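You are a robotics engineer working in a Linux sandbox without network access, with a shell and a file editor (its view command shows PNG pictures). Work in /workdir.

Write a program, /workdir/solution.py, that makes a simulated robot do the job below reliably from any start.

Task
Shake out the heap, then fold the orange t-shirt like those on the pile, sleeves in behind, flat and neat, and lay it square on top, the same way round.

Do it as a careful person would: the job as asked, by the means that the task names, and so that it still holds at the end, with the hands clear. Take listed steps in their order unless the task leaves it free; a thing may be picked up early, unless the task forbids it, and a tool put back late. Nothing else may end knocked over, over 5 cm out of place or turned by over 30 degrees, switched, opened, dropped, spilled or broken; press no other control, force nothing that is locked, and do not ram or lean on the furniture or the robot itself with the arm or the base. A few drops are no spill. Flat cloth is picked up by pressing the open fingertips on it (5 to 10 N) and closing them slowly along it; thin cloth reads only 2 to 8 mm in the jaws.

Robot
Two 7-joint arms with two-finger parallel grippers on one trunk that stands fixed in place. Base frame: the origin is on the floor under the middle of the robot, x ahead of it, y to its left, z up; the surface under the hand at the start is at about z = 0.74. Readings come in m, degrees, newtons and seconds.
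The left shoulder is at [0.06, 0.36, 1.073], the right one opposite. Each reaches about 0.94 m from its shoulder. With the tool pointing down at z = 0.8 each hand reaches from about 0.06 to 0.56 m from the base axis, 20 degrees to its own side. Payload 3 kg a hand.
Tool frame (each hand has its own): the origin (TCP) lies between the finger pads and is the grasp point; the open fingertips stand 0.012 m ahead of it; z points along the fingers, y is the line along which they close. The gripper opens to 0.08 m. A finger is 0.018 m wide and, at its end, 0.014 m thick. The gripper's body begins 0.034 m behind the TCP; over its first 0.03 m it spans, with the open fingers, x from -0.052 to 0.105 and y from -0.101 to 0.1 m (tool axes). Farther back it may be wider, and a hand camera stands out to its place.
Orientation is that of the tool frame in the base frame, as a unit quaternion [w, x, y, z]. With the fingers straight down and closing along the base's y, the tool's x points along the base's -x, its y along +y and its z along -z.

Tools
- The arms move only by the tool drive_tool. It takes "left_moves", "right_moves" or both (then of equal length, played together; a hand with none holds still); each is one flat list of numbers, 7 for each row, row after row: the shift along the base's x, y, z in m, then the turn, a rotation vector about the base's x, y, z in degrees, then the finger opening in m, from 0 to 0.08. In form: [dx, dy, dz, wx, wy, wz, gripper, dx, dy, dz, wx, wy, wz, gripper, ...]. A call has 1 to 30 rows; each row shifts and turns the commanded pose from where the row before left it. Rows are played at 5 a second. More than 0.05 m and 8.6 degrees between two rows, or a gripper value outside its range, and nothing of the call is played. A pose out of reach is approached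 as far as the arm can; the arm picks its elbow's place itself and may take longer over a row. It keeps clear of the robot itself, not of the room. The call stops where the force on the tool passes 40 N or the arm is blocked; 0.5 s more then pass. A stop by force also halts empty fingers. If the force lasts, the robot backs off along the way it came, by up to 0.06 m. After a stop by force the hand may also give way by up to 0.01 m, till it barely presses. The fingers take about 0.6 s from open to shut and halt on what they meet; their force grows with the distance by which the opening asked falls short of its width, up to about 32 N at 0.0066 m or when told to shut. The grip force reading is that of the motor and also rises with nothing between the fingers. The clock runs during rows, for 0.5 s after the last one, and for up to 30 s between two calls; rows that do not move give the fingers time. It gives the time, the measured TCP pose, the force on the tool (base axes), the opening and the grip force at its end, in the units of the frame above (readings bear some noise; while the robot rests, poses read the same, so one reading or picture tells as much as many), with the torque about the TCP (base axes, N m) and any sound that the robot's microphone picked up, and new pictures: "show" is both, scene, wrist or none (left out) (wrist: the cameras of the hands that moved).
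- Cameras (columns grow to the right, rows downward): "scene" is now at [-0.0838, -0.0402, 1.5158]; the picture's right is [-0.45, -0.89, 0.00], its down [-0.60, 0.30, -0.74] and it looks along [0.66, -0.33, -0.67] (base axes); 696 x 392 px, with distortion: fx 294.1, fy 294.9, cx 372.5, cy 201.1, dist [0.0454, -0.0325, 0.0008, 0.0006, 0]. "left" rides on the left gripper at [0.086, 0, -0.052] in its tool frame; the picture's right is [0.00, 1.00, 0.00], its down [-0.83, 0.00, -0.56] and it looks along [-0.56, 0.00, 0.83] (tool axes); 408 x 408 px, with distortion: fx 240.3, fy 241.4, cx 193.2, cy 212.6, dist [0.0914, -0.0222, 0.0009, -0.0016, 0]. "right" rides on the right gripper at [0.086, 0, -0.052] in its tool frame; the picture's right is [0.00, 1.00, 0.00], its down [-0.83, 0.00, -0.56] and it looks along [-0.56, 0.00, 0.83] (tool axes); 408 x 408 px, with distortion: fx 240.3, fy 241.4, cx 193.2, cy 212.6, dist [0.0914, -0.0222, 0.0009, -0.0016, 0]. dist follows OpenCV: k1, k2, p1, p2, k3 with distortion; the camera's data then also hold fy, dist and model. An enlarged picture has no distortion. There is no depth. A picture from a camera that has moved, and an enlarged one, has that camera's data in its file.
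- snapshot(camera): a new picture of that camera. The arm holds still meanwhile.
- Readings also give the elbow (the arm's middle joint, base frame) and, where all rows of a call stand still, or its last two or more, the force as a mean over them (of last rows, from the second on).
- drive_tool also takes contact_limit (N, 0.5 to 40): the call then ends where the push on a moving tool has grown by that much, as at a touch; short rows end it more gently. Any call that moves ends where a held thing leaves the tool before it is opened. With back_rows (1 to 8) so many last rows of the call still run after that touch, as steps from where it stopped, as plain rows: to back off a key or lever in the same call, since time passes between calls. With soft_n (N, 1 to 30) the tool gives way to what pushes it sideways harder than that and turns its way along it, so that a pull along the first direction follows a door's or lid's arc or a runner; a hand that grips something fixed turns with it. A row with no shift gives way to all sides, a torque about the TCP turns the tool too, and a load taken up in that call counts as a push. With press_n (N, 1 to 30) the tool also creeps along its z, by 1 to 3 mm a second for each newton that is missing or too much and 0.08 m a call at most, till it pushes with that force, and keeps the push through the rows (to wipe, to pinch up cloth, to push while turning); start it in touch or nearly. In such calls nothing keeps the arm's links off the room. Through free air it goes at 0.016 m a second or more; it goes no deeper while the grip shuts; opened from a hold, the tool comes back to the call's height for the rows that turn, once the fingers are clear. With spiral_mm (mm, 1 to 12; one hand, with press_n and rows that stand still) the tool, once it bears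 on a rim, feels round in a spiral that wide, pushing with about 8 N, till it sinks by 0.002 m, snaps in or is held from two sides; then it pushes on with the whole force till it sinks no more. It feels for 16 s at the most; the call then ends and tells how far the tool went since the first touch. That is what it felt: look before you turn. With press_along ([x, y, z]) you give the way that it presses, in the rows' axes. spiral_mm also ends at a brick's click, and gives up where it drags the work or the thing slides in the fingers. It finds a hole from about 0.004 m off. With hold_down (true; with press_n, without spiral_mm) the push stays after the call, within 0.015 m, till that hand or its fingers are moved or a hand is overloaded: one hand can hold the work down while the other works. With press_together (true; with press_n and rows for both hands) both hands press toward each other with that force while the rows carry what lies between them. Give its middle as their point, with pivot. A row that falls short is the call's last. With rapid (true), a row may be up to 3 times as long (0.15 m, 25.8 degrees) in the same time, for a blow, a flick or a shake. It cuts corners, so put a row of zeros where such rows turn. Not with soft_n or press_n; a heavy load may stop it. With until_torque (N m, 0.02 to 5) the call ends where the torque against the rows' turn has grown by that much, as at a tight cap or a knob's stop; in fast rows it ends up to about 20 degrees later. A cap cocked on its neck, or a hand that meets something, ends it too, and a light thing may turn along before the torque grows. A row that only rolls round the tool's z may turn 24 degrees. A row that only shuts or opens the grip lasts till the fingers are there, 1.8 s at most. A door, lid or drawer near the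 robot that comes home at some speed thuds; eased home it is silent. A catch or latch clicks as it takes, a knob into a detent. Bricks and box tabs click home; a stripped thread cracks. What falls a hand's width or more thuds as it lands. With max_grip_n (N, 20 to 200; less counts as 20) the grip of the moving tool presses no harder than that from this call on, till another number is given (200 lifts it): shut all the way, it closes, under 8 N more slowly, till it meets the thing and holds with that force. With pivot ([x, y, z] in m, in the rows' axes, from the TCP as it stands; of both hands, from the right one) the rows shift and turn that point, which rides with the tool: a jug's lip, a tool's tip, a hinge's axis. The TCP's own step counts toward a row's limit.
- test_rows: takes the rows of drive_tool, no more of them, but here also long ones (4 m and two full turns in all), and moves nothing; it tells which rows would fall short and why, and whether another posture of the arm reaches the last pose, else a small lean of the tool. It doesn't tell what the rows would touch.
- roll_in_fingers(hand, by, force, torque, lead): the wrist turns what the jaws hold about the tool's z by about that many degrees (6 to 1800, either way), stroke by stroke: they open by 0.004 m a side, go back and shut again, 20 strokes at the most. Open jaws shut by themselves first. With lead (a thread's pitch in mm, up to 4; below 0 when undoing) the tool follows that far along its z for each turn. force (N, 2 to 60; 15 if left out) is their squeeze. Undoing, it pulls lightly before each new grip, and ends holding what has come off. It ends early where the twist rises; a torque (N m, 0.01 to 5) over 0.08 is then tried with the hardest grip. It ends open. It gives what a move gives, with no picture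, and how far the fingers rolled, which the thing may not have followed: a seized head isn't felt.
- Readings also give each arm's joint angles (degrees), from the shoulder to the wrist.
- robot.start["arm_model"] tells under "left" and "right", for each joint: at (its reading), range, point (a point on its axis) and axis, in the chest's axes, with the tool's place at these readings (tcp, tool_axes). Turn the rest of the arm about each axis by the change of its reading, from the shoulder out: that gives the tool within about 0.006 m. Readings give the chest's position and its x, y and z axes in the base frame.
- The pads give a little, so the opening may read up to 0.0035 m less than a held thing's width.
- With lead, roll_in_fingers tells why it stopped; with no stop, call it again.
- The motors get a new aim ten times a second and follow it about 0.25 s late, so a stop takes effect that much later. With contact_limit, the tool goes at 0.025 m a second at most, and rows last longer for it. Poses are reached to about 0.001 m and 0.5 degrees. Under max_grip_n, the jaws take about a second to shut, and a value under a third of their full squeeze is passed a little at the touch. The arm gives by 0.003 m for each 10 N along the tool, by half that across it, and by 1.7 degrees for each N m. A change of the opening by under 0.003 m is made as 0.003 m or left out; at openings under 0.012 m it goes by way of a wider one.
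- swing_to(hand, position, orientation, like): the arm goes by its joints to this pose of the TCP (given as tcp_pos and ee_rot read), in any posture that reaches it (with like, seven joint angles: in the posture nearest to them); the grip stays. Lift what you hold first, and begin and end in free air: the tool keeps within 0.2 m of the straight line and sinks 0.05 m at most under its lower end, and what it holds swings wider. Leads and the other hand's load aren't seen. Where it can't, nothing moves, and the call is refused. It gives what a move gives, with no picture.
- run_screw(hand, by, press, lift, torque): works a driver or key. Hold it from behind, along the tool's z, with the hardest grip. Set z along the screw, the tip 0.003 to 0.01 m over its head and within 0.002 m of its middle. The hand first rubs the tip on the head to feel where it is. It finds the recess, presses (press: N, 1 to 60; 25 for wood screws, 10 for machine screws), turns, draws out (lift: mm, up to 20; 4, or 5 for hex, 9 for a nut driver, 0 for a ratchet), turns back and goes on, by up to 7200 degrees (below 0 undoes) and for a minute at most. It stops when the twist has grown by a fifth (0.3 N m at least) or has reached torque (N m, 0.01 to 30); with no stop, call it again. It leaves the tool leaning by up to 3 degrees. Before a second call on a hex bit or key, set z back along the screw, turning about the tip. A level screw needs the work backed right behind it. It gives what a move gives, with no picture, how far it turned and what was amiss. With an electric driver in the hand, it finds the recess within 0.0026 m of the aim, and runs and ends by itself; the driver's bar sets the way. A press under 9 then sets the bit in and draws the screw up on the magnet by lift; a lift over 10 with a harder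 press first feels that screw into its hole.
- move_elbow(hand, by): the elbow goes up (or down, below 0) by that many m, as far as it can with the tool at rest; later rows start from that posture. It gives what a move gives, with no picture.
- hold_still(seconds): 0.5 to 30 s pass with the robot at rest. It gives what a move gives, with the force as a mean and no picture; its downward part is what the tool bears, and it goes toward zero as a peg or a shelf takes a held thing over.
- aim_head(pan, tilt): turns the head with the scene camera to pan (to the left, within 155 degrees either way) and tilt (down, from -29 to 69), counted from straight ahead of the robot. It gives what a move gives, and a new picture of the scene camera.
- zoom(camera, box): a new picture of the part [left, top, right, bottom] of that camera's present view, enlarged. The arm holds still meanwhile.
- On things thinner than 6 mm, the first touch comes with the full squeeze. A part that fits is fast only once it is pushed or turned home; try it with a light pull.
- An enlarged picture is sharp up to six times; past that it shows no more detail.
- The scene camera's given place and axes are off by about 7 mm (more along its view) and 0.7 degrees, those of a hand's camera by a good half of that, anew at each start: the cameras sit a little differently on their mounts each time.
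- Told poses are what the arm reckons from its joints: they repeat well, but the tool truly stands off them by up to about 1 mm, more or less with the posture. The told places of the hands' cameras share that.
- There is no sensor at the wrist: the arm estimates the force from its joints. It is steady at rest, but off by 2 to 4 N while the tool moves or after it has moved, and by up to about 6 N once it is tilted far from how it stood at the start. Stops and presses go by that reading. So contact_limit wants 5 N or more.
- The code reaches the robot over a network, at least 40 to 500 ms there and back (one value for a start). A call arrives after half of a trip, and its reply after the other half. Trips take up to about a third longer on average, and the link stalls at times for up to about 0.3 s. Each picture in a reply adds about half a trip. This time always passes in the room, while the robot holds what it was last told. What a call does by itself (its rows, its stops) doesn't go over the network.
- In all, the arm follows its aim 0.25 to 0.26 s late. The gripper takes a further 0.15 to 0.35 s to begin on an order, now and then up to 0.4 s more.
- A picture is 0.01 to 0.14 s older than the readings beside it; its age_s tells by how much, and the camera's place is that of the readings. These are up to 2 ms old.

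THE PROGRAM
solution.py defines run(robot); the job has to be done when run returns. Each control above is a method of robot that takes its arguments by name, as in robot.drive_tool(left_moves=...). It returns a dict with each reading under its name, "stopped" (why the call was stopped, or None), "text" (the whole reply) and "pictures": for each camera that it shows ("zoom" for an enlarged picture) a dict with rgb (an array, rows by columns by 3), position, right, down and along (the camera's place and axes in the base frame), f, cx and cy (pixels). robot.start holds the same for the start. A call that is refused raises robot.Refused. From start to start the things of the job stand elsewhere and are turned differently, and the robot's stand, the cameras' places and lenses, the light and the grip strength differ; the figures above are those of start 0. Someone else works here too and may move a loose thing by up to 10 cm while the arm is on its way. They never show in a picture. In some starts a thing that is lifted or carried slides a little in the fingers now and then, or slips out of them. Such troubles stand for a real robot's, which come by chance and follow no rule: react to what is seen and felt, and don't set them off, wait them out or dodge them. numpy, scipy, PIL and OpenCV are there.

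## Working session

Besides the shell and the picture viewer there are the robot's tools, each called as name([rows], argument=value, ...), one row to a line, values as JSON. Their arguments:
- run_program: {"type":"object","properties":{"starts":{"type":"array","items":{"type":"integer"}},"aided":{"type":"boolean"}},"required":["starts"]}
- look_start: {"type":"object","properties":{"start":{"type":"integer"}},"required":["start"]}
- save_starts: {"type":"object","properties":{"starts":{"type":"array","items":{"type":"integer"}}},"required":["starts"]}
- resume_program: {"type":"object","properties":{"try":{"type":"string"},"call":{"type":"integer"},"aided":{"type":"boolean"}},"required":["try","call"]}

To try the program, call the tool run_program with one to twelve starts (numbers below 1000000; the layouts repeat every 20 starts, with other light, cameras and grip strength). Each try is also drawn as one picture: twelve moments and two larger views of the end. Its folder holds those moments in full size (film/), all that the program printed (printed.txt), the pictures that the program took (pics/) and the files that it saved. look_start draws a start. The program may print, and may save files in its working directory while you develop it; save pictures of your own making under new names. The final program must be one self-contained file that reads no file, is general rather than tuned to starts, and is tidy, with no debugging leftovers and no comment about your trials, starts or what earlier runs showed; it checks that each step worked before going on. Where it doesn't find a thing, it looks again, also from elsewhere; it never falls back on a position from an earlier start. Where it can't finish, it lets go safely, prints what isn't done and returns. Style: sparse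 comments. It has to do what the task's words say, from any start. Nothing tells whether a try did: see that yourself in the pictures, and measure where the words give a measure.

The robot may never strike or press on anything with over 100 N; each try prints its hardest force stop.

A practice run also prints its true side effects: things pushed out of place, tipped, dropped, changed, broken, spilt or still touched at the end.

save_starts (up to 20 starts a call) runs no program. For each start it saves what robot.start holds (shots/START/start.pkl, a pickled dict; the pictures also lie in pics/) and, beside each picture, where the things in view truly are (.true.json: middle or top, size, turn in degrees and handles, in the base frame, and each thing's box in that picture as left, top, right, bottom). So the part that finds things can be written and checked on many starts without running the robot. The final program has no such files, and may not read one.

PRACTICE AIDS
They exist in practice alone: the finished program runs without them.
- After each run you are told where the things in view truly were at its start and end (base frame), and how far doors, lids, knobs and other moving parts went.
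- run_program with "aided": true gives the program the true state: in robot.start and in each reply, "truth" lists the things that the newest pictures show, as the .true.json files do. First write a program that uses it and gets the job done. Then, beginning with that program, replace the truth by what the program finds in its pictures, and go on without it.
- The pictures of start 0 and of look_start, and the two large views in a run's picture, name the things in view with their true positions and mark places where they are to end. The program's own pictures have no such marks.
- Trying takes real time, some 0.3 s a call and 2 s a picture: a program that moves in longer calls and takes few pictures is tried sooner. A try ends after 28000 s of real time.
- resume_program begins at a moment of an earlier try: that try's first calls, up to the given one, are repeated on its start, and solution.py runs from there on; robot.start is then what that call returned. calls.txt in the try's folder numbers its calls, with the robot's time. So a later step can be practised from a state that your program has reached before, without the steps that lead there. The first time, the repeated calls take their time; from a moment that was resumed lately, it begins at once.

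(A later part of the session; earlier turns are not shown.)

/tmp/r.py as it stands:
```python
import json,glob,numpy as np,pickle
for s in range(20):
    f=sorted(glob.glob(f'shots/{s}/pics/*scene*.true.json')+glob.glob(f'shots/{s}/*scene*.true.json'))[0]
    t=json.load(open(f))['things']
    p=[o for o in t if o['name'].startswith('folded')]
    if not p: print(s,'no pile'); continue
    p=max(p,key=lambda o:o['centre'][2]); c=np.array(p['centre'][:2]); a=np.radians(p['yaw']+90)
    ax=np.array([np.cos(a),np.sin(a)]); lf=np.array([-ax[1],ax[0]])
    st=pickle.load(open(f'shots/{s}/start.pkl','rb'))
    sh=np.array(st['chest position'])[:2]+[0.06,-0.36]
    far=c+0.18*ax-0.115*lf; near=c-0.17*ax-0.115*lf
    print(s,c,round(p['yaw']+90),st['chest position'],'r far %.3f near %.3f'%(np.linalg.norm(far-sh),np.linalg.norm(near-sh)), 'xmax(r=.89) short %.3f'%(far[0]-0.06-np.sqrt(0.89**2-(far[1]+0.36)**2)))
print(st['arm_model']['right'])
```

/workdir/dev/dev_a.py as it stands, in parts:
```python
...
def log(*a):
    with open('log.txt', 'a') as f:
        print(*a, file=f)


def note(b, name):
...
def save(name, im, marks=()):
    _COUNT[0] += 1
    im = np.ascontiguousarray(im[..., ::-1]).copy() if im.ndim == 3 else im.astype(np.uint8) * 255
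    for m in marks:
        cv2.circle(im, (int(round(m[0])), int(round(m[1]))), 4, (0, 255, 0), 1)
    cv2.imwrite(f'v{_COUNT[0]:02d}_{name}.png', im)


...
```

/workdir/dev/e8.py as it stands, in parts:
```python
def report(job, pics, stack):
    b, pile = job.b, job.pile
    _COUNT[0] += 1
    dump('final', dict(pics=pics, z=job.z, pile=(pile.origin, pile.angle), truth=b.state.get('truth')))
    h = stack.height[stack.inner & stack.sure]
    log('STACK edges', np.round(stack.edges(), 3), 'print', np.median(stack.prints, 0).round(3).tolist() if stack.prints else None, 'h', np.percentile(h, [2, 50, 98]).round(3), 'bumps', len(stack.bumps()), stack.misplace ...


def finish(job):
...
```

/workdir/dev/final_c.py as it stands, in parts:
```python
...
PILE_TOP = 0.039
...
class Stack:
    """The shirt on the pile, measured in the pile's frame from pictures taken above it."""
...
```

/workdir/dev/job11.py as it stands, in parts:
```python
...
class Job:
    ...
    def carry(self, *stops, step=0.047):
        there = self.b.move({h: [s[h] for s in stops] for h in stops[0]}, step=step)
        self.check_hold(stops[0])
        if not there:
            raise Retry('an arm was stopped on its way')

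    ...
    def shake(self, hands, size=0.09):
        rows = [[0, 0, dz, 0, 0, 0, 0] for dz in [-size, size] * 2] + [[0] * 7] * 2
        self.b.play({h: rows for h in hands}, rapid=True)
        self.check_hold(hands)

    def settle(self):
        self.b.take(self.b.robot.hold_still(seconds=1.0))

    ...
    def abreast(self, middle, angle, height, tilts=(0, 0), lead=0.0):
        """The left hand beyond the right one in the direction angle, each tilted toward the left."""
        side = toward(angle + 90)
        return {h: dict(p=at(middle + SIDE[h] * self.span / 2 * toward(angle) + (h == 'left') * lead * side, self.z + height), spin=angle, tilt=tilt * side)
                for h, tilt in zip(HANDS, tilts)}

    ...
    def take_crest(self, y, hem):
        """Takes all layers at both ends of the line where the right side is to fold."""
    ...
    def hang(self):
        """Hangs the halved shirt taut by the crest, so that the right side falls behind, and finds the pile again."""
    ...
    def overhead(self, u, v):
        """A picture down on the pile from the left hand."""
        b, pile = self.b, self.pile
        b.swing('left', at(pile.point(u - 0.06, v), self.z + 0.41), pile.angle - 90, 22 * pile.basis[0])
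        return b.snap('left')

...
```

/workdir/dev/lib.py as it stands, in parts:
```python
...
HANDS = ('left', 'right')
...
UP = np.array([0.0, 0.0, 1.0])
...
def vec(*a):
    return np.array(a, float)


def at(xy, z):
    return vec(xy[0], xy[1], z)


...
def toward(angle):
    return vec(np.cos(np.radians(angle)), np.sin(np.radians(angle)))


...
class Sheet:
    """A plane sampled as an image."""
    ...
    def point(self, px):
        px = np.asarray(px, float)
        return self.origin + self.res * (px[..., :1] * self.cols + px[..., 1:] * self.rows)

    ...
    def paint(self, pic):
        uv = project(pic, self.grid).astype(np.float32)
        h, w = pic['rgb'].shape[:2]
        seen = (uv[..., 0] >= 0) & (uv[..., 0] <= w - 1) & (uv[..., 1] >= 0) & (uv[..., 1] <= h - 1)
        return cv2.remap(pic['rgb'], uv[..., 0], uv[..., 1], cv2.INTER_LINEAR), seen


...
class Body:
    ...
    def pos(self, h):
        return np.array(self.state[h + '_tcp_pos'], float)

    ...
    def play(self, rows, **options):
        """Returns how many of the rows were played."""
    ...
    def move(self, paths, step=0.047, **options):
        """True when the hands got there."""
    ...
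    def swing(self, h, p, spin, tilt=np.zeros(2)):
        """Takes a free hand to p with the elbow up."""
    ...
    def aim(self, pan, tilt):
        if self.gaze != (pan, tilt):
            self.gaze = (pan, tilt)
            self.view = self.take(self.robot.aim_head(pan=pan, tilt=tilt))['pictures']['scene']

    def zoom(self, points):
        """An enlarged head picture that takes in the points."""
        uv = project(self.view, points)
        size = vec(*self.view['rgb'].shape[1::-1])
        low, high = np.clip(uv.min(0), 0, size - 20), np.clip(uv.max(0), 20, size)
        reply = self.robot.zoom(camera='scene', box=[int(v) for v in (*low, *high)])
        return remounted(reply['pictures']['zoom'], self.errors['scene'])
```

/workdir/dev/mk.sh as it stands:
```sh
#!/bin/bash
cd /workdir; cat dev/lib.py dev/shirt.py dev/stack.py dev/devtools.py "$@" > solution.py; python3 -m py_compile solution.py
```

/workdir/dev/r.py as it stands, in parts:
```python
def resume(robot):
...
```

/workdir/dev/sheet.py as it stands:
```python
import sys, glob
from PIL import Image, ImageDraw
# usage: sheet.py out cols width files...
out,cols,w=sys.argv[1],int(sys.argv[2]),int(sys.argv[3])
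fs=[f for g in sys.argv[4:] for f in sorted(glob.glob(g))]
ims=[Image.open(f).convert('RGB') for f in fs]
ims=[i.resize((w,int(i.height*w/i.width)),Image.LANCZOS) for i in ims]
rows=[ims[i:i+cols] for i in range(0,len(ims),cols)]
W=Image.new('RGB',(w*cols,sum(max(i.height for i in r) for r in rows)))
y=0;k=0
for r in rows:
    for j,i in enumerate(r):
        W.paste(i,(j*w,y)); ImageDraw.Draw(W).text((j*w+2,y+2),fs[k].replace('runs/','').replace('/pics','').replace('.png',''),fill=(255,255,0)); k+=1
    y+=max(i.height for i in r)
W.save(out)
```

```bash
cd /workdir; cut -c1-250 runs/031_start407/log.txt; python3 dev/sheet.py /tmp/s.png 4 460 runs/031_start407/v*.png
```

```text
[123.3] halved: l [0.5, 0.55, 0.99] o=0.0353 r [0.4, -0.5, 0.88] o=0.035
      joints [-18, -6, -5, 138, -1, 47, -23] [-22, -8, 0, 162, 0, 26, -22] force [0.0, -1.4, 0.5] [0.7, 0.5, 0.6]
      truth [[0.693, 0.182, 0.766], [0.699, -0.234, 0.744], [0.553, -0.225, 0.77], [0.536, 0.123, 0.762]] neck [0.706, -0.038, 0.745] open 0.43 top 0.805
halved: fold 0.402 half 0.362 by hem 0.381 skew -0.002 badge 0.013 turn -3.6
[137.4] pinched: l [0.684, -0.18, 0.76] o=0.0088 r [0.425, -0.163, 0.758] o=0.0084
      joints [34, 76, 15, 46, -18, 48, 47] [4, 25, 13, 144, -85, 8, 99] force [-2.2, 0.4, 8.9] [0.3, -0.5, 8.8]
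      truth [[0.695, 0.178, 0.759], [0.694, -0.216, 0.748], [0.551, -0.214, 0.77], [0.537, 0.105, 0.764]] neck [0.718, -0.062, 0.744] open 0.4 top 0.788
pile [0.5867 0.334 ] 3.42
[147.0] face: l [0.705, 0.007, 1.32] o=0.0082 r [0.496, -0.168, 1.32] o=0.0076
      joints [17, 17, 15, 71, -6, 60, 71] [-17, -14, 34, 95, 8, 98, -23] force [-0.2, 0.0, 0.4] [1.9, 1.4, -0.5]
      truth [[0.676, -0.034, 0.911], [0.726, -0.005, 1.264], [0.679, -0.069, 1.148], [0.605, -0.06, 0.839]] neck [0.737, 0.015, 1.185] open 0.08 top 1.335
[150.8] drape: l [0.734, 0.113, 1.349] o=0.008 r [0.462, 0.096, 1.35] o=0.0076
      joints [-1, 15, 20, 72, 21, 62, 16] [-6, 3, 50, 81, 17, 80, 40] force [-2.4, 0.5, -1.0] [0.9, 1.1, -0.2]
      truth [[0.684, 0.113, 0.942], [0.746, 0.094, 1.295], [0.669, 0.07, 1.178], [0.613, 0.135, 0.872]] neck [0.766, 0.105, 1.216] open 0.08 top 1.363
[152.5] drape: l [0.748, 0.218, 1.304] o=0.008 r [0.475, 0.202, 1.304] o=0.0076
      joints [-8, 16, 16, 73, 22, 71, 7] [3, 19, 55, 79, 7, 63, 48] force [-1.0, -0.4, 0.9] [0.4, -0.2, -0.2]
      truth [[0.692, 0.245, 0.897], [0.757, 0.2, 1.247], [0.68, 0.197, 1.13], [0.621, 0.264, 0.829]] neck [0.776, 0.217, 1.169] open 0.1 top 1.317
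[157.0] drape: l [0.743, 0.308, 1.234] o=0.008 r [0.47, 0.291, 1.234] o=0.0076
      joints [-16, 20, 17, 72, 19, 81, 1] [16, 30, 51, 77, 0, 49, 53] force [-0.5, 0.5, -1.1] [1.8, -0.3, -0.6]
      truth [[0.678, 0.291, 0.825], [0.746, 0.287, 1.177], [0.673, 0.266, 1.06], [0.608, 0.276, 0.781]] neck [0.767, 0.296, 1.097] open 0.07 top 1.248
[160.2] drape: l [0.722, 0.417, 1.124] o=0.008 r [0.448, 0.4, 1.124] o=0.0076
      joints [-23, 22, 14, 83, 20, 79, -11] [28, 49, 49, 75, -1, 22, 47] force [-0.5, 0.1, -0.3] [-0.4, -0.1, -0.7]
      truth [[0.66, 0.324, 0.781], [0.721, 0.395, 1.066], [0.649, 0.375, 0.95], [0.603, 0.283, 0.79]] neck [0.74, 0.402, 0.985] open 0.11 top 1.139
[162.8] drape: l [0.714, 0.512, 1.059] o=0.008 r [0.444, 0.481, 1.059] o=0.0074
      joints [-28, 28, 11, 83, 20, 77, -21] [39, 74, 59, 53, -4, 7, 30] force [-1.6, -1.6, -1.2] [-0.4, -1.4, 0.2]
      truth [[0.659, 0.331, 0.781], [0.715, 0.489, 1.002], [0.643, 0.456, 0.888], [0.603, 0.283, 0.789]] neck [0.731, 0.49, 0.921] open 0.18 top 1.074
[165.0] drape: l [0.716, 0.512, 1.014] o=0.008 r [0.444, 0.481, 1.014] o=0.0074
      joints [-27, 29, 10, 87, 20, 72, -22] [40, 78, 59, 51, -3, 9, 29] force [0.5, -1.4, 1.3] [-0.7, 0.2, 0.2]
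      truth [[0.659, 0.331, 0.781], [0.716, 0.49, 0.957], [0.644, 0.465, 0.841], [0.603, 0.283, 0.789]] neck [0.732, 0.498, 0.875] open 0.18 top 1.029
[167.7] drape: l [0.712, 0.343, 0.939] o=0.0079 r [0.439, 0.325, 0.938] o=0.0074
      joints [-12, 26, 12, 103, 13, 51, -6] [22, 50, 45, 97, -3, 10, 44] force [-2.2, 0.9, -1.0] [0.7, 0.9, -0.6]
      truth [[0.659, 0.33, 0.781], [0.714, 0.338, 0.881], [0.646, 0.375, 0.79], [0.603, 0.283, 0.789]] neck [0.728, 0.41, 0.823] open 0.19 top 0.954
[170.9] drape: l [0.708, 0.22, 0.815] o=0.0074 r [0.436, 0.206, 0.814] o=0.0074
      joints [17, 42, -2, 96, -17, 48, 30] [22, 46, 34, 112, -5, 7, 44] force [-0.9, 1.8, 1.1] [0.1, 0.5, 0.8]
      truth [[0.66, 0.326, 0.783], [0.711, 0.26, 0.781], [0.644, 0.363, 0.791], [0.605, 0.279, 0.785]] neck [0.73, 0.346, 0.781] open 0.26 top 0.84
[170.9] placed: l [0.708, 0.22, 0.815] o=0.0074 r [0.436, 0.206, 0.814] o=0.0074
      joints [17, 42, -2, 96, -17, 48, 30] [22, 46, 34, 112, -5, 7, 44] force [-0.9, 1.8, 1.1] [0.1, 0.5, 0.8]
      truth [[0.66, 0.326, 0.783], [0.711, 0.26, 0.781], [0.644, 0.363, 0.791], [0.605, 0.279, 0.785]] neck [0.73, 0.346, 0.781] open 0.26 top 0.84
STACK edges [0.148 0.19  0.14  0.17 ] print [0.013, -0.032, -0.745] h [0.012 0.024 0.052] bumps 4 None the shirt does not lie flat
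RESULT {'corners': [[0.117, -0.188], [-0.124, -0.184], [-0.148, 0.119], [0.139, 0.13]], 'own_corners': [[-0.012, 0.073], [-0.081, 0.118], [0.026, 0.059], [-0.056, 0.015]], 'neck': [0.003, 0.144]} top 0.06
```

View /tmp/s.png

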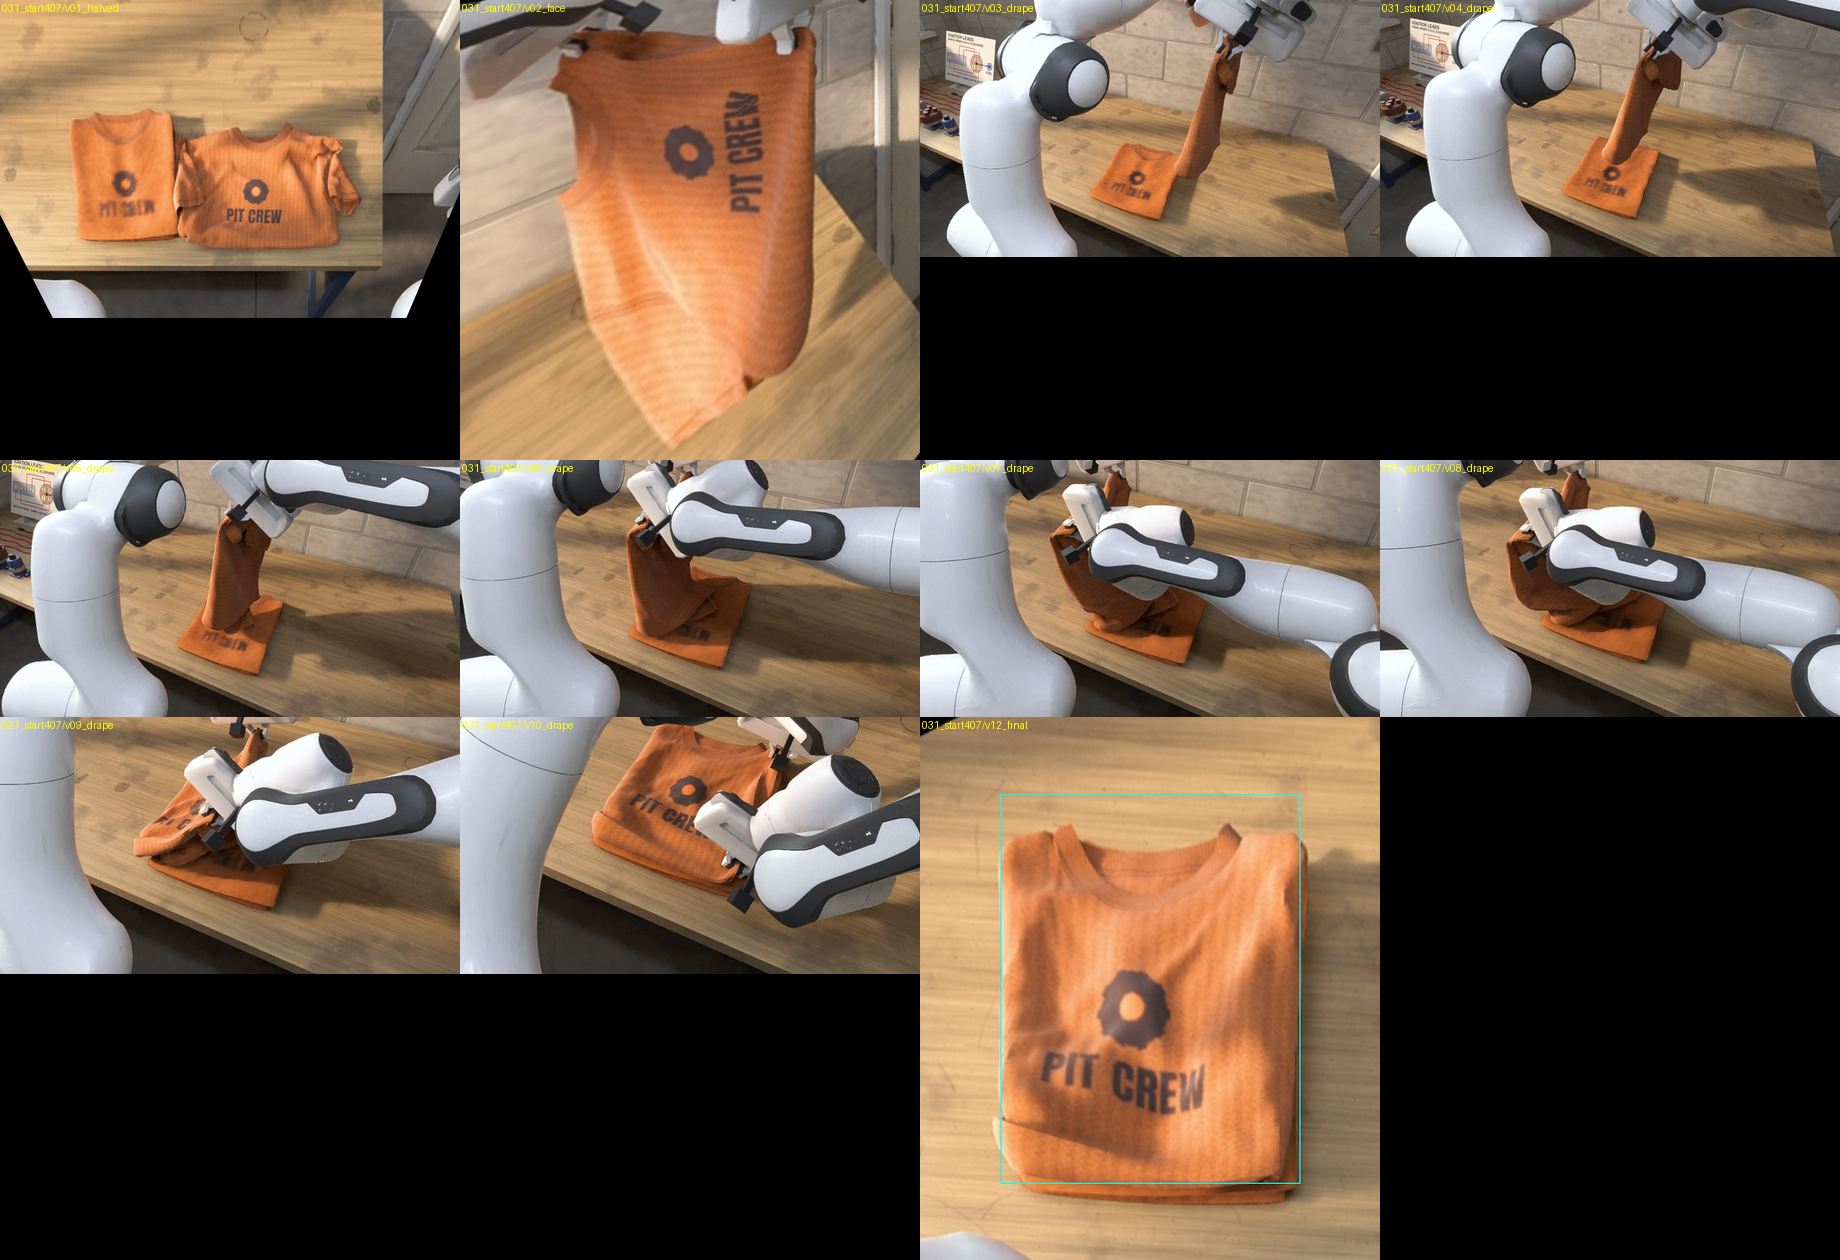

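```bash
cd /workdir; python3 - <<'E'
import cv2,numpy as np,glob
fs=sorted(glob.glob('runs/031_start407/v*_drape.png'))[1:]
ims=[]
for f in fs[:6]:
    im=cv2.imread(f); h,w=im.shape[:2]; print(h,w)
    im=im[int(0.05*h):int(0.85*h),int(0.27*w):int(0.75*w)]
    ims.append(cv2.resize(im,(600,560),interpolation=cv2.INTER_CUBIC))
cv2.imwrite('/tmp/s.png',np.vstack([np.hstack(ims[:3]),np.hstack(ims[3:])]))
E
python3 dev/sheet.py /tmp/s2.png 6 300 runs/031_start407/v*_face.png runs/029_*/v*_face.png runs/022_*/v*_face.png
```

```text
390 696
390 696
390 696
390 696
390 696
390 696
```

View /tmp/s.png

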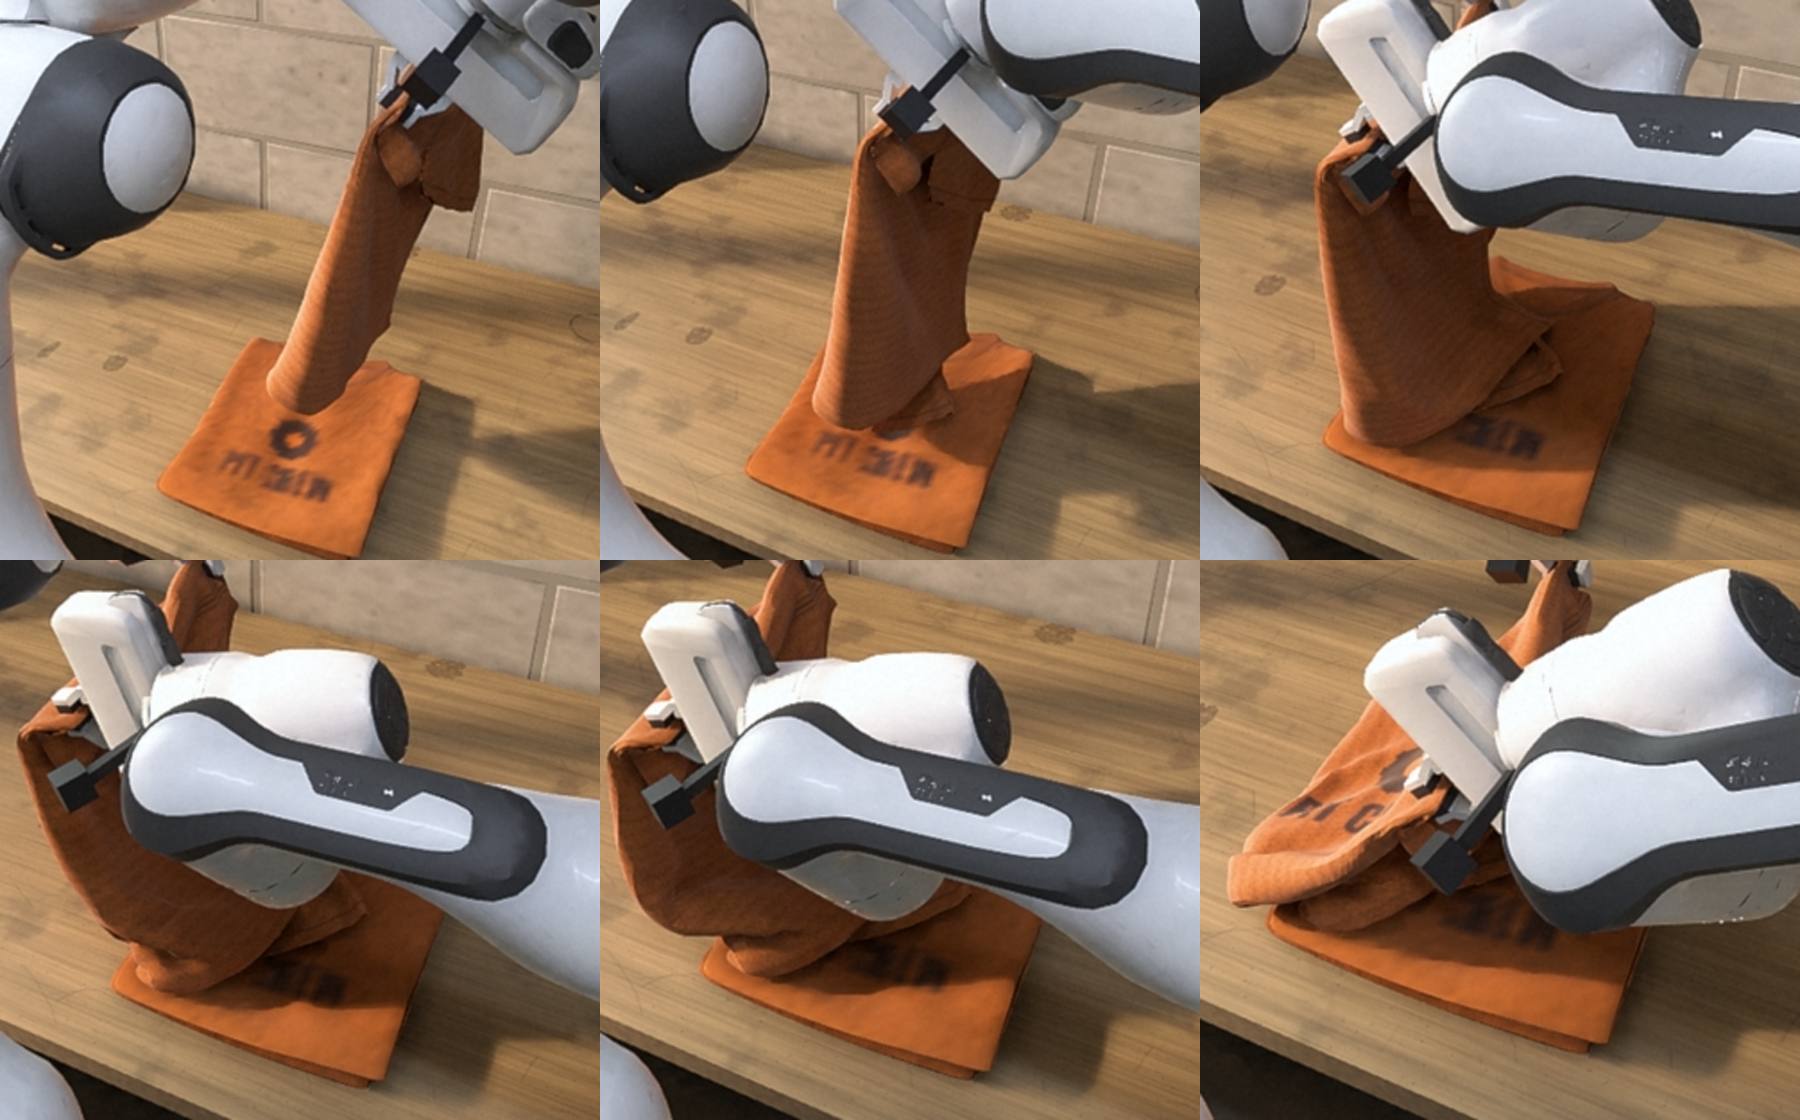

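View /tmp/s2.png

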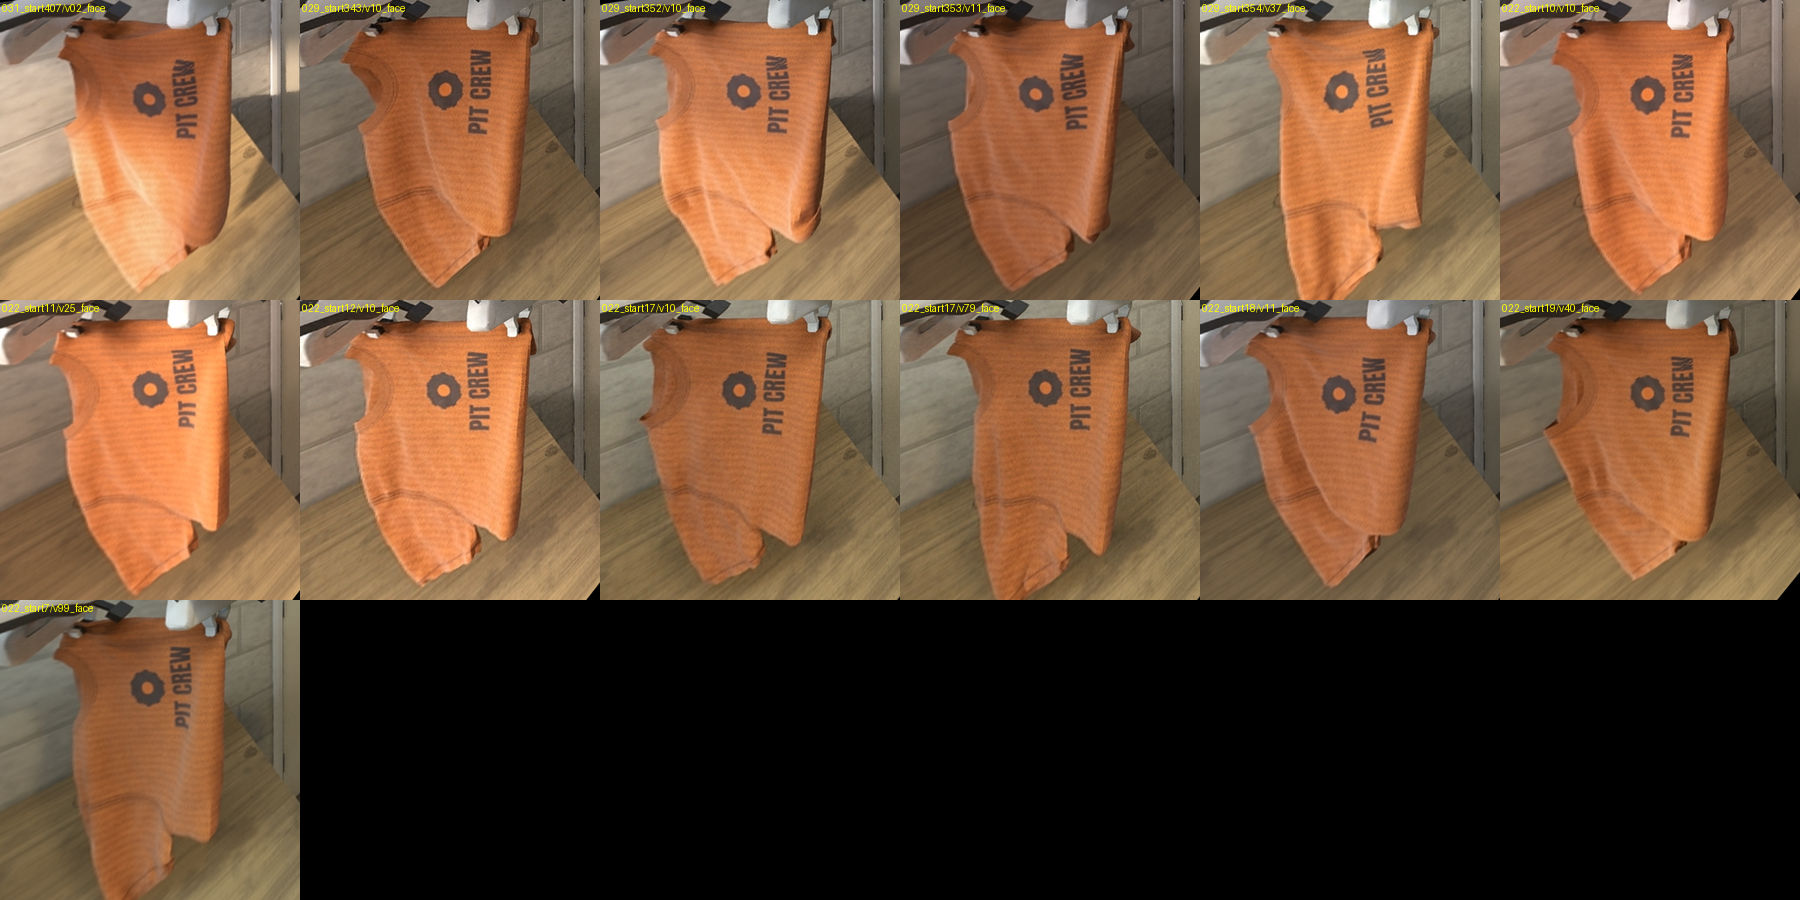

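```bash
cd /workdir; cat > dev/e12.py <<'E'


def run(robot):
    import traceback
    job = resume(robot)
    b = job.b
    b.aim(0, 45)
    try:
        job.take_crest(float(np.clip(job.pile_y - 0.235, -0.035, 0.01)), 0.704)
        job.hang()
        span = job.span
        mid, ang = vec(0.62, -0.02), 18.0

        def show(name, drop, more, tilts=(-15, 15), shake=False):
            job.span = span + more
            poses = job.abreast(mid, ang, 0.56, tilts)
            poses['right']['p'][2] -= drop
            job.carry(poses)
            if shake:
                job.shake(HANDS, 0.05)
            job.settle()
            pts = [at(mid + a * toward(ang) + s * toward(ang + 90), job.z + h) for a in (-0.2, 0.2) for h in (0.02, 0.6) for s in (-0.08, 0.08)]
            save(name, b.zoom(np.array(pts))['rgb'])
            note(b, name)
        show('base', 0, 0)
        show('drop15', 0.015, 0)
        show('drop30', 0.03, 0)
        show('drop45', 0.045, -0.003)
        show('back0', 0, 0)
        show('up20', -0.02, 0)
        show('more10', 0, 0.01)
        show('more20', 0, 0.02)
        show('more20shake', 0, 0.02, shake=True)
        show('more20drop20', 0.02, 0.02)
        show('less10', 0, -0.01)
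    except Exception:
        log(traceback.format_exc())
E
bash dev/mk.sh dev/job11.py dev/e8.py dev/r.py dev/e12.py
```

```text
(no output)
```

resume_program(try="030_start407", call=57, aided=true)

```text
start 407: the program ran to its end; ended at 182 s after 45 calls; force stops 0; side effects: work tee is still touched; picture: runs/032_start407/film.png
truly, at the start (base frame, m): orange t-shirt middle [0.648, -0.213, 0.784], its own corners (two of the hem, then the upper outer ends) [[0.742, -0.205, 0.743], [0.638, -0.231, 0.742], [0.729, -0.088, 0.752], [0.717, -0.272, 0.741]], the middle of its top edge [0.539, -0.181, 0.744], 12% lying open; folded orange t-shirt middle [0.588, 0.334, 0.769], turned -86.0 degrees; folded orange t-shirt middle [0.603, 0.343, 0.749], turned -89.0 degrees
truly, at the end (base frame, m): orange t-shirt middle [0.607, -0.023, 1.12], its own corners (two of the hem, then the upper outer ends) [[0.704, -0.012, 0.888], [0.764, 0.003, 1.245], [0.698, -0.036, 1.128], [0.628, -0.001, 0.819]], the middle of its top edge [0.781, 0.018, 1.163], 8% lying open
```

```bash
cd /workdir; grep -v truth runs/032_start407/log.txt | cut -c1-170 | tail -26; python3 - <<'E'
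import cv2,numpy as np,glob
fs=sorted(glob.glob('runs/032_start407/v*.png'))[2:]
ims=[]
for f in fs:
    im=cv2.imread(f); h,w=im.shape[:2]
    im=im[:,max(0,w//2-int(h*0.3)):w//2+int(h*0.3)]
    im=cv2.resize(im,(300,500),interpolation=cv2.INTER_CUBIC); cv2.putText(im,f.split('/')[-1],(3,490),0,0.5,(0,255,255),1); ims.append(im)
while len(ims)%6: ims.append(ims[0]*0)
cv2.imwrite('/tmp/s.png',np.vstack([np.hstack(ims[i:i+6]) for i in range(0,len(ims),6)]))
E
```

```text
      joints [34, 76, 15, 46, -18, 48, 47] [4, 25, 13, 144, -85, 8, 99] force [-2.2, 0.4, 8.9] [0.3, -0.5, 8.8]
pile [0.5868 0.3342] 3.51
[147.1] face: l [0.704, 0.008, 1.32] o=0.0082 r [0.496, -0.168, 1.32] o=0.0076
      joints [17, 17, 15, 72, -6, 60, 71] [-17, -15, 33, 95, 8, 97, -23] force [-1.0, -0.2, 0.3] [2.2, 1.3, -0.7]
[150.7] base: l [0.751, 0.023, 1.3] o=0.008 r [0.49, -0.062, 1.3] o=0.0076
      joints [7, 22, 23, 71, 3, 51, 42] [-14, -9, 39, 94, 21, 91, 6] force [-2.8, -1.9, -0.2] [2.2, 0.1, -1.2]
[153.7] drop15: l [0.75, 0.022, 1.3] o=0.008 r [0.49, -0.062, 1.286] o=0.0076
      joints [7, 22, 23, 71, 3, 51, 43] [-14, -10, 38, 97, 21, 89, 6] force [-2.2, -1.3, -0.3] [0.3, 1.0, -0.3]
[156.6] drop30: l [0.75, 0.022, 1.3] o=0.008 r [0.49, -0.062, 1.27] o=0.0076
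      joints [7, 22, 23, 72, 3, 51, 42] [-14, -11, 38, 100, 22, 88, 5] force [-2.7, -0.6, -0.7] [1.4, 1.8, -0.1]
[159.5] drop45: l [0.749, 0.022, 1.3] o=0.008 r [0.491, -0.062, 1.255] o=0.0076
      joints [7, 22, 23, 72, 3, 52, 42] [-14, -11, 38, 103, 22, 85, 4] force [-1.3, -1.3, -0.3] [1.0, 0.2, 0.7]
[162.4] back0: l [0.75, 0.022, 1.3] o=0.008 r [0.49, -0.063, 1.3] o=0.0076
      joints [7, 22, 22, 72, 3, 51, 43] [-14, -10, 38, 95, 21, 91, 7] force [-0.8, -0.2, -0.6] [1.3, 0.2, -0.8]
[165.4] up20: l [0.75, 0.022, 1.3] o=0.008 r [0.49, -0.062, 1.32] o=0.0076
      joints [7, 22, 22, 70, 3, 52, 42] [-13, -8, 38, 90, 20, 94, 9] force [-0.1, -1.5, 0.7] [1.9, 0.6, -2.0]
[168.3] more10: l [0.754, 0.024, 1.3] o=0.0082 r [0.486, -0.064, 1.3] o=0.0076
      joints [7, 22, 22, 72, 3, 49, 42] [-17, -11, 40, 96, 22, 91, 6] force [-3.9, -1.4, -1.0] [2.9, 1.2, -0.4]
[171.2] more20: l [0.759, 0.024, 1.3] o=0.008 r [0.481, -0.065, 1.3] o=0.0076
      joints [7, 22, 23, 71, 3, 50, 41] [-17, -12, 40, 96, 22, 92, 6] force [-4.4, -1.7, -0.7] [7.1, 1.6, -0.8]
[176.0] more20shake: l [0.759, 0.025, 1.3] o=0.008 r [0.48, -0.066, 1.3] o=0.0076
      joints [7, 22, 22, 72, 3, 49, 41] [-15, -12, 39, 96, 22, 92, 6] force [-6.9, -2.3, 1.2] [6.6, 1.9, -0.3]
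[178.9] more20drop20: l [0.76, 0.025, 1.3] o=0.008 r [0.481, -0.066, 1.28] o=0.0076
      joints [7, 22, 22, 71, 3, 49, 41] [-15, -13, 38, 100, 23, 89, 4] force [-7.3, -1.8, 0.8] [6.6, 1.1, -0.2]
[181.9] less10: l [0.748, 0.023, 1.3] o=0.008 r [0.493, -0.061, 1.3] o=0.0074
      joints [8, 21, 22, 72, 3, 52, 43] [-15, -9, 40, 94, 20, 91, 8] force [-0.6, 0.7, -1.0] [-0.7, -0.1, -0.6]
```

View /tmp/s.png

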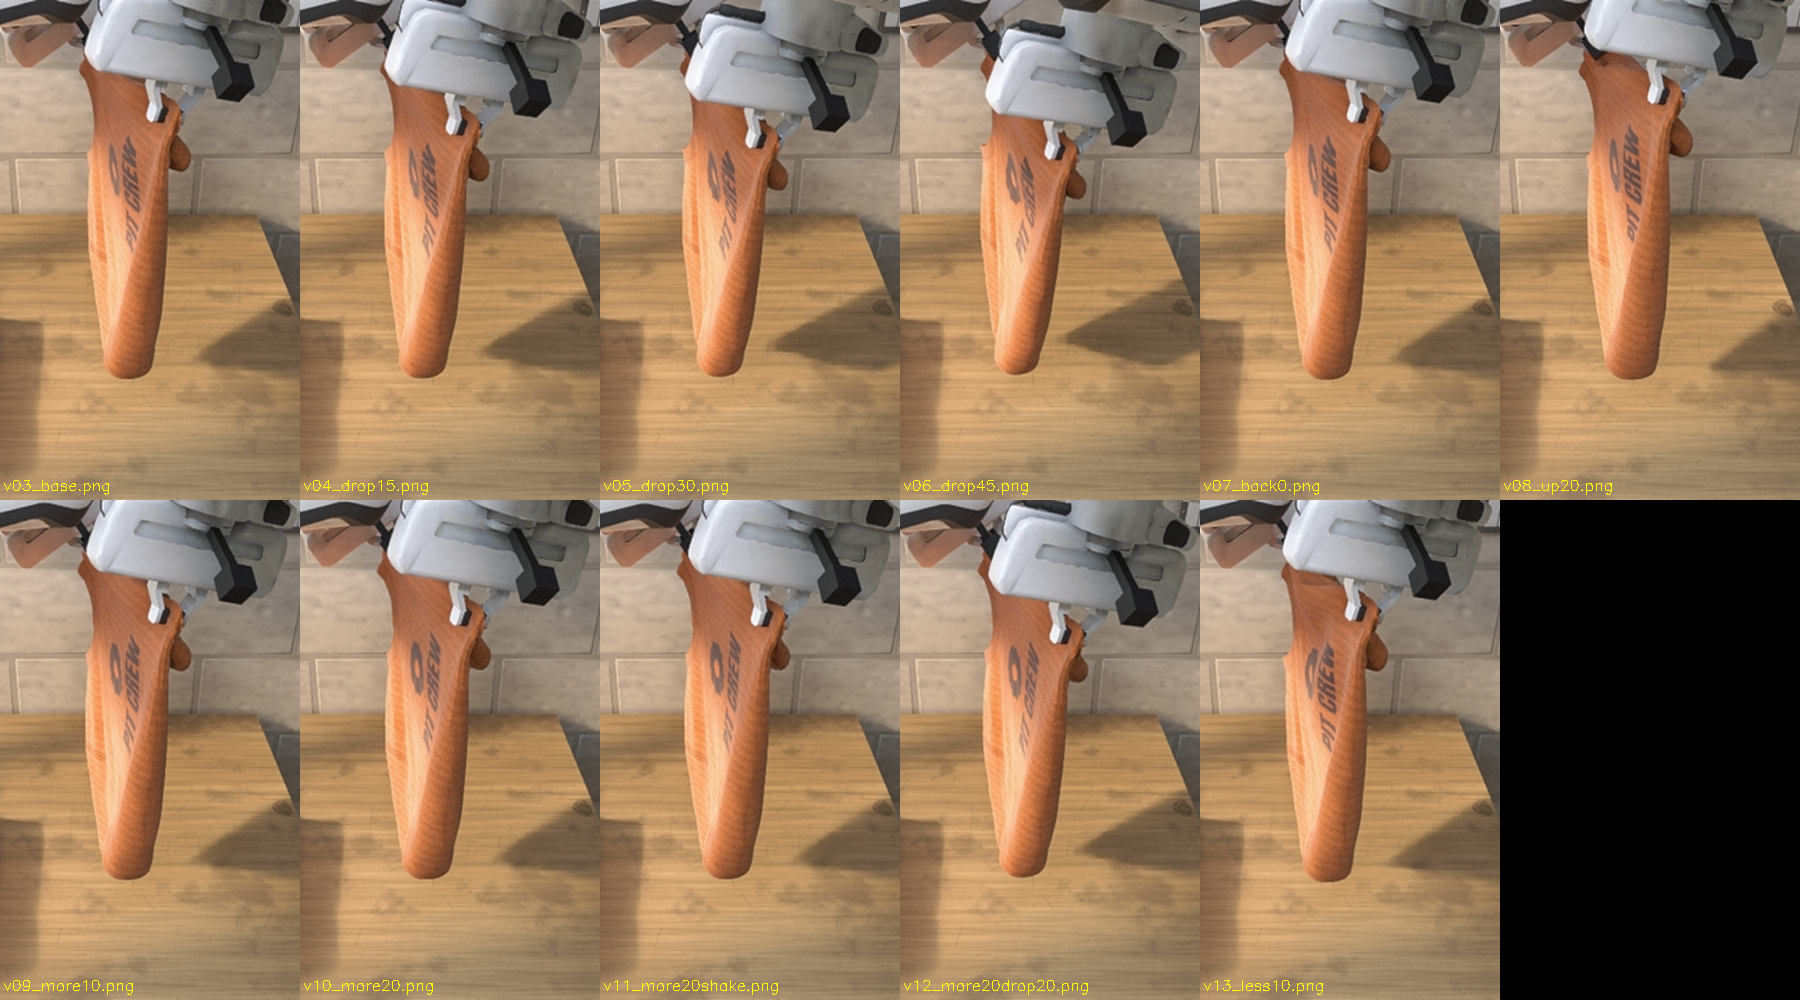

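```bash
cd /workdir; cat > dev/e13.py <<'E'


def peek(job, name):
    p = job.pile
    pic = job.overhead(0, -0.12)
    sh = Sheet(at(p.point(0.22, 0.26), job.z + 0.056), at(-p.basis[1], 0), at(-p.basis[0], 0), (0.52, 0.44), 0.001)
    im = sh.paint(pic)[0].copy()
    cv2.rectangle(im, (220 - 143, 260 - 186), (220 + 143, 260 + 186), (0, 255, 255), 1)
    save(name, im)
    note(job.b, name)


def stroke(job, u, v0, v1, force, width=0.06):
    b, pile = job.b, job.pile
    p = at(pile.point(u, v0), job.z + 0.14)
    b.swing('left', p, pile.angle)
    b.move({'left': [dict(p=p, grip=width), dict(p=p - 0.053 * UP)]})
    n = int(np.ceil(abs(v1 - v0) / 0.008))
    d = pile.basis[1] * (v1 - v0) / n
    b.play({'left': [[0] * 6 + [width]] * 3 + [[*d, 0, 0, 0, 0, width]] * n}, press_n=force)
    note(b, 'stroked')
    b.move({'left': [dict(p=b.pos('left') + 0.06 * UP)]}, step=0.025)


def run(robot):
    import traceback
    job = resume(robot)
    b = job.b
    try:
        peek(job, 'before')
        stroke(job, 0.085, -0.145, -0.175, 4)
        peek(job, 'one')
        stroke(job, 0.085, -0.13, -0.175, 6)
        peek(job, 'two')
        stroke(job, 0.0, -0.13, -0.175, 6)
        pics = [job.overhead(u, v) for u, v in ((-0.11, 0), (0, -0.12), (0.12, 0), (0, 0.1))]
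        report(job, pics, Stack(job.pile, job.z + PILE_TOP, pics))
        peek(job, 'three')
        b.swing('left', vec(0.35, 0.8, job.z + 0.3), 0.0)
        finish(job)
    except Exception:
        log(traceback.format_exc())
E
bash dev/mk.sh dev/job11.py dev/e8.py dev/r.py dev/e13.py
```

```text
(no output)
```

resume_program(try="030_start407", call=79, aided=true)

```text
start 407: the program ran to its end; ended at 223 s after 31 calls; force stops 0; side effects: none; picture: runs/033_start407/film.png
truly, at the start (base frame, m): orange t-shirt middle [0.648, -0.213, 0.784], its own corners (two of the hem, then the upper outer ends) [[0.742, -0.205, 0.743], [0.638, -0.231, 0.742], [0.729, -0.088, 0.752], [0.717, -0.272, 0.741]], the middle of its top edge [0.539, -0.181, 0.744], 12% lying open; folded orange t-shirt middle [0.588, 0.334, 0.769], turned -86.0 degrees; folded orange t-shirt middle [0.603, 0.343, 0.749], turned -89.0 degrees
truly, at the end (base frame, m): orange t-shirt middle [0.541, 0.335, 0.793], its own corners (two of the hem, then the upper outer ends) [[0.621, 0.318, 0.784], [0.693, 0.269, 0.781], [0.633, 0.367, 0.789], [0.592, 0.286, 0.788]], the middle of its top edge [0.724, 0.352, 0.781], 29% lying open
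```

```bash
cd /workdir; cut -c1-220 runs/033_start407/log.txt; python3 dev/sheet.py /tmp/s.png 5 370 runs/033_start407/v*.png
```

```text
[177.3] before: l [0.47, 0.267, 1.15] o=0.035 r [0.451, -0.579, 1.04] o=0.035
      joints [24, -20, -2, 128, -20, 83, -60] [-32, -15, 2, 140, 1, 55, -30] force [-0.6, 0.4, 0.0] [1.1, 0.0, 0.4]
      truth [[0.622, 0.317, 0.785], [0.695, 0.267, 0.781], [0.636, 0.366, 0.788], [0.593, 0.285, 0.788]] neck [0.728, 0.349, 0.781] open 0.28 top 0.849
[183.4] stroked: l [0.406, 0.407, 0.824] o=0.06 r [0.451, -0.58, 1.04] o=0.035
      joints [-10, 2, 2, 165, -1, 13, -4] [-32, -15, 2, 140, 1, 55, -30] force [-0.7, -0.3, 0.7] [0.5, 0.7, 0.1]
      truth [[0.622, 0.317, 0.785], [0.695, 0.267, 0.781], [0.636, 0.366, 0.789], [0.593, 0.285, 0.788]] neck [0.728, 0.349, 0.781] open 0.28 top 0.827
[186.9] one: l [0.47, 0.267, 1.15] o=0.06 r [0.451, -0.58, 1.04] o=0.035
      joints [23, -20, -1, 128, -20, 82, -60] [-32, -15, 2, 140, 1, 55, -30] force [-2.5, 0.7, -0.8] [1.6, 0.9, 0.8]
      truth [[0.622, 0.317, 0.785], [0.695, 0.267, 0.781], [0.636, 0.366, 0.789], [0.593, 0.285, 0.788]] neck [0.728, 0.349, 0.781] open 0.28 top 0.833
[193.3] stroked: l [0.406, 0.408, 0.817] o=0.06 r [0.451, -0.58, 1.04] o=0.035
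      joints [-6, 4, -2, 165, 0, 12, -4] [-32, -15, 2, 140, 1, 55, -30] force [0.3, 1.7, 0.7] [0.5, 1.2, 0.4]
      truth [[0.621, 0.318, 0.784], [0.693, 0.269, 0.781], [0.632, 0.367, 0.789], [0.592, 0.286, 0.788]] neck [0.724, 0.352, 0.781] open 0.29 top 0.821
[197.0] two: l [0.47, 0.267, 1.151] o=0.06 r [0.451, -0.58, 1.04] o=0.035
      joints [23, -20, -1, 128, -20, 82, -60] [-32, -15, 2, 140, 1, 55, -30] force [-1.4, -2.2, 0.3] [1.1, -0.2, 1.2]
      truth [[0.621, 0.318, 0.784], [0.693, 0.269, 0.781], [0.633, 0.367, 0.789], [0.592, 0.286, 0.788]] neck [0.724, 0.352, 0.781] open 0.29 top 0.83
[203.6] stroked: l [0.412, 0.322, 0.814] o=0.06 r [0.451, -0.58, 1.04] o=0.035
      joints [6, 5, 0, 164, -2, 11, 12] [-32, -15, 2, 140, 1, 55, -30] force [0.5, -0.2, 0.6] [0.1, -0.8, 1.6]
      truth [[0.621, 0.318, 0.784], [0.693, 0.269, 0.781], [0.633, 0.367, 0.789], [0.592, 0.286, 0.788]] neck [0.724, 0.352, 0.781] open 0.29 top 0.827
STACK edges [0.142 0.21  0.146 0.17 ] print [0.013, -0.045, 6.003] h [0.008 0.026 0.042] bumps 5 the shirt does not lie square on the pile the shirt does not lie flat
[217.8] three: l [0.47, 0.267, 1.15] o=0.06 r [0.451, -0.579, 1.04] o=0.035
      joints [23, -20, -1, 128, -20, 82, -60] [-32, -15, 2, 140, 1, 55, -30] force [-0.6, 1.9, 0.4] [-1.2, 0.6, 0.1]
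      truth [[0.621, 0.318, 0.784], [0.693, 0.269, 0.781], [0.633, 0.367, 0.789], [0.592, 0.286, 0.788]] neck [0.724, 0.352, 0.781] open 0.29 top 0.83
RESULT {'corners': [[0.12, -0.202], [-0.13, -0.187], [-0.144, 0.116], [0.146, 0.117]], 'own_corners': [[-0.018, 0.034], [-0.071, 0.102], [0.03, 0.048], [-0.048, 0.003]], 'neck': [0.01, 0.138]} top 0.051
```

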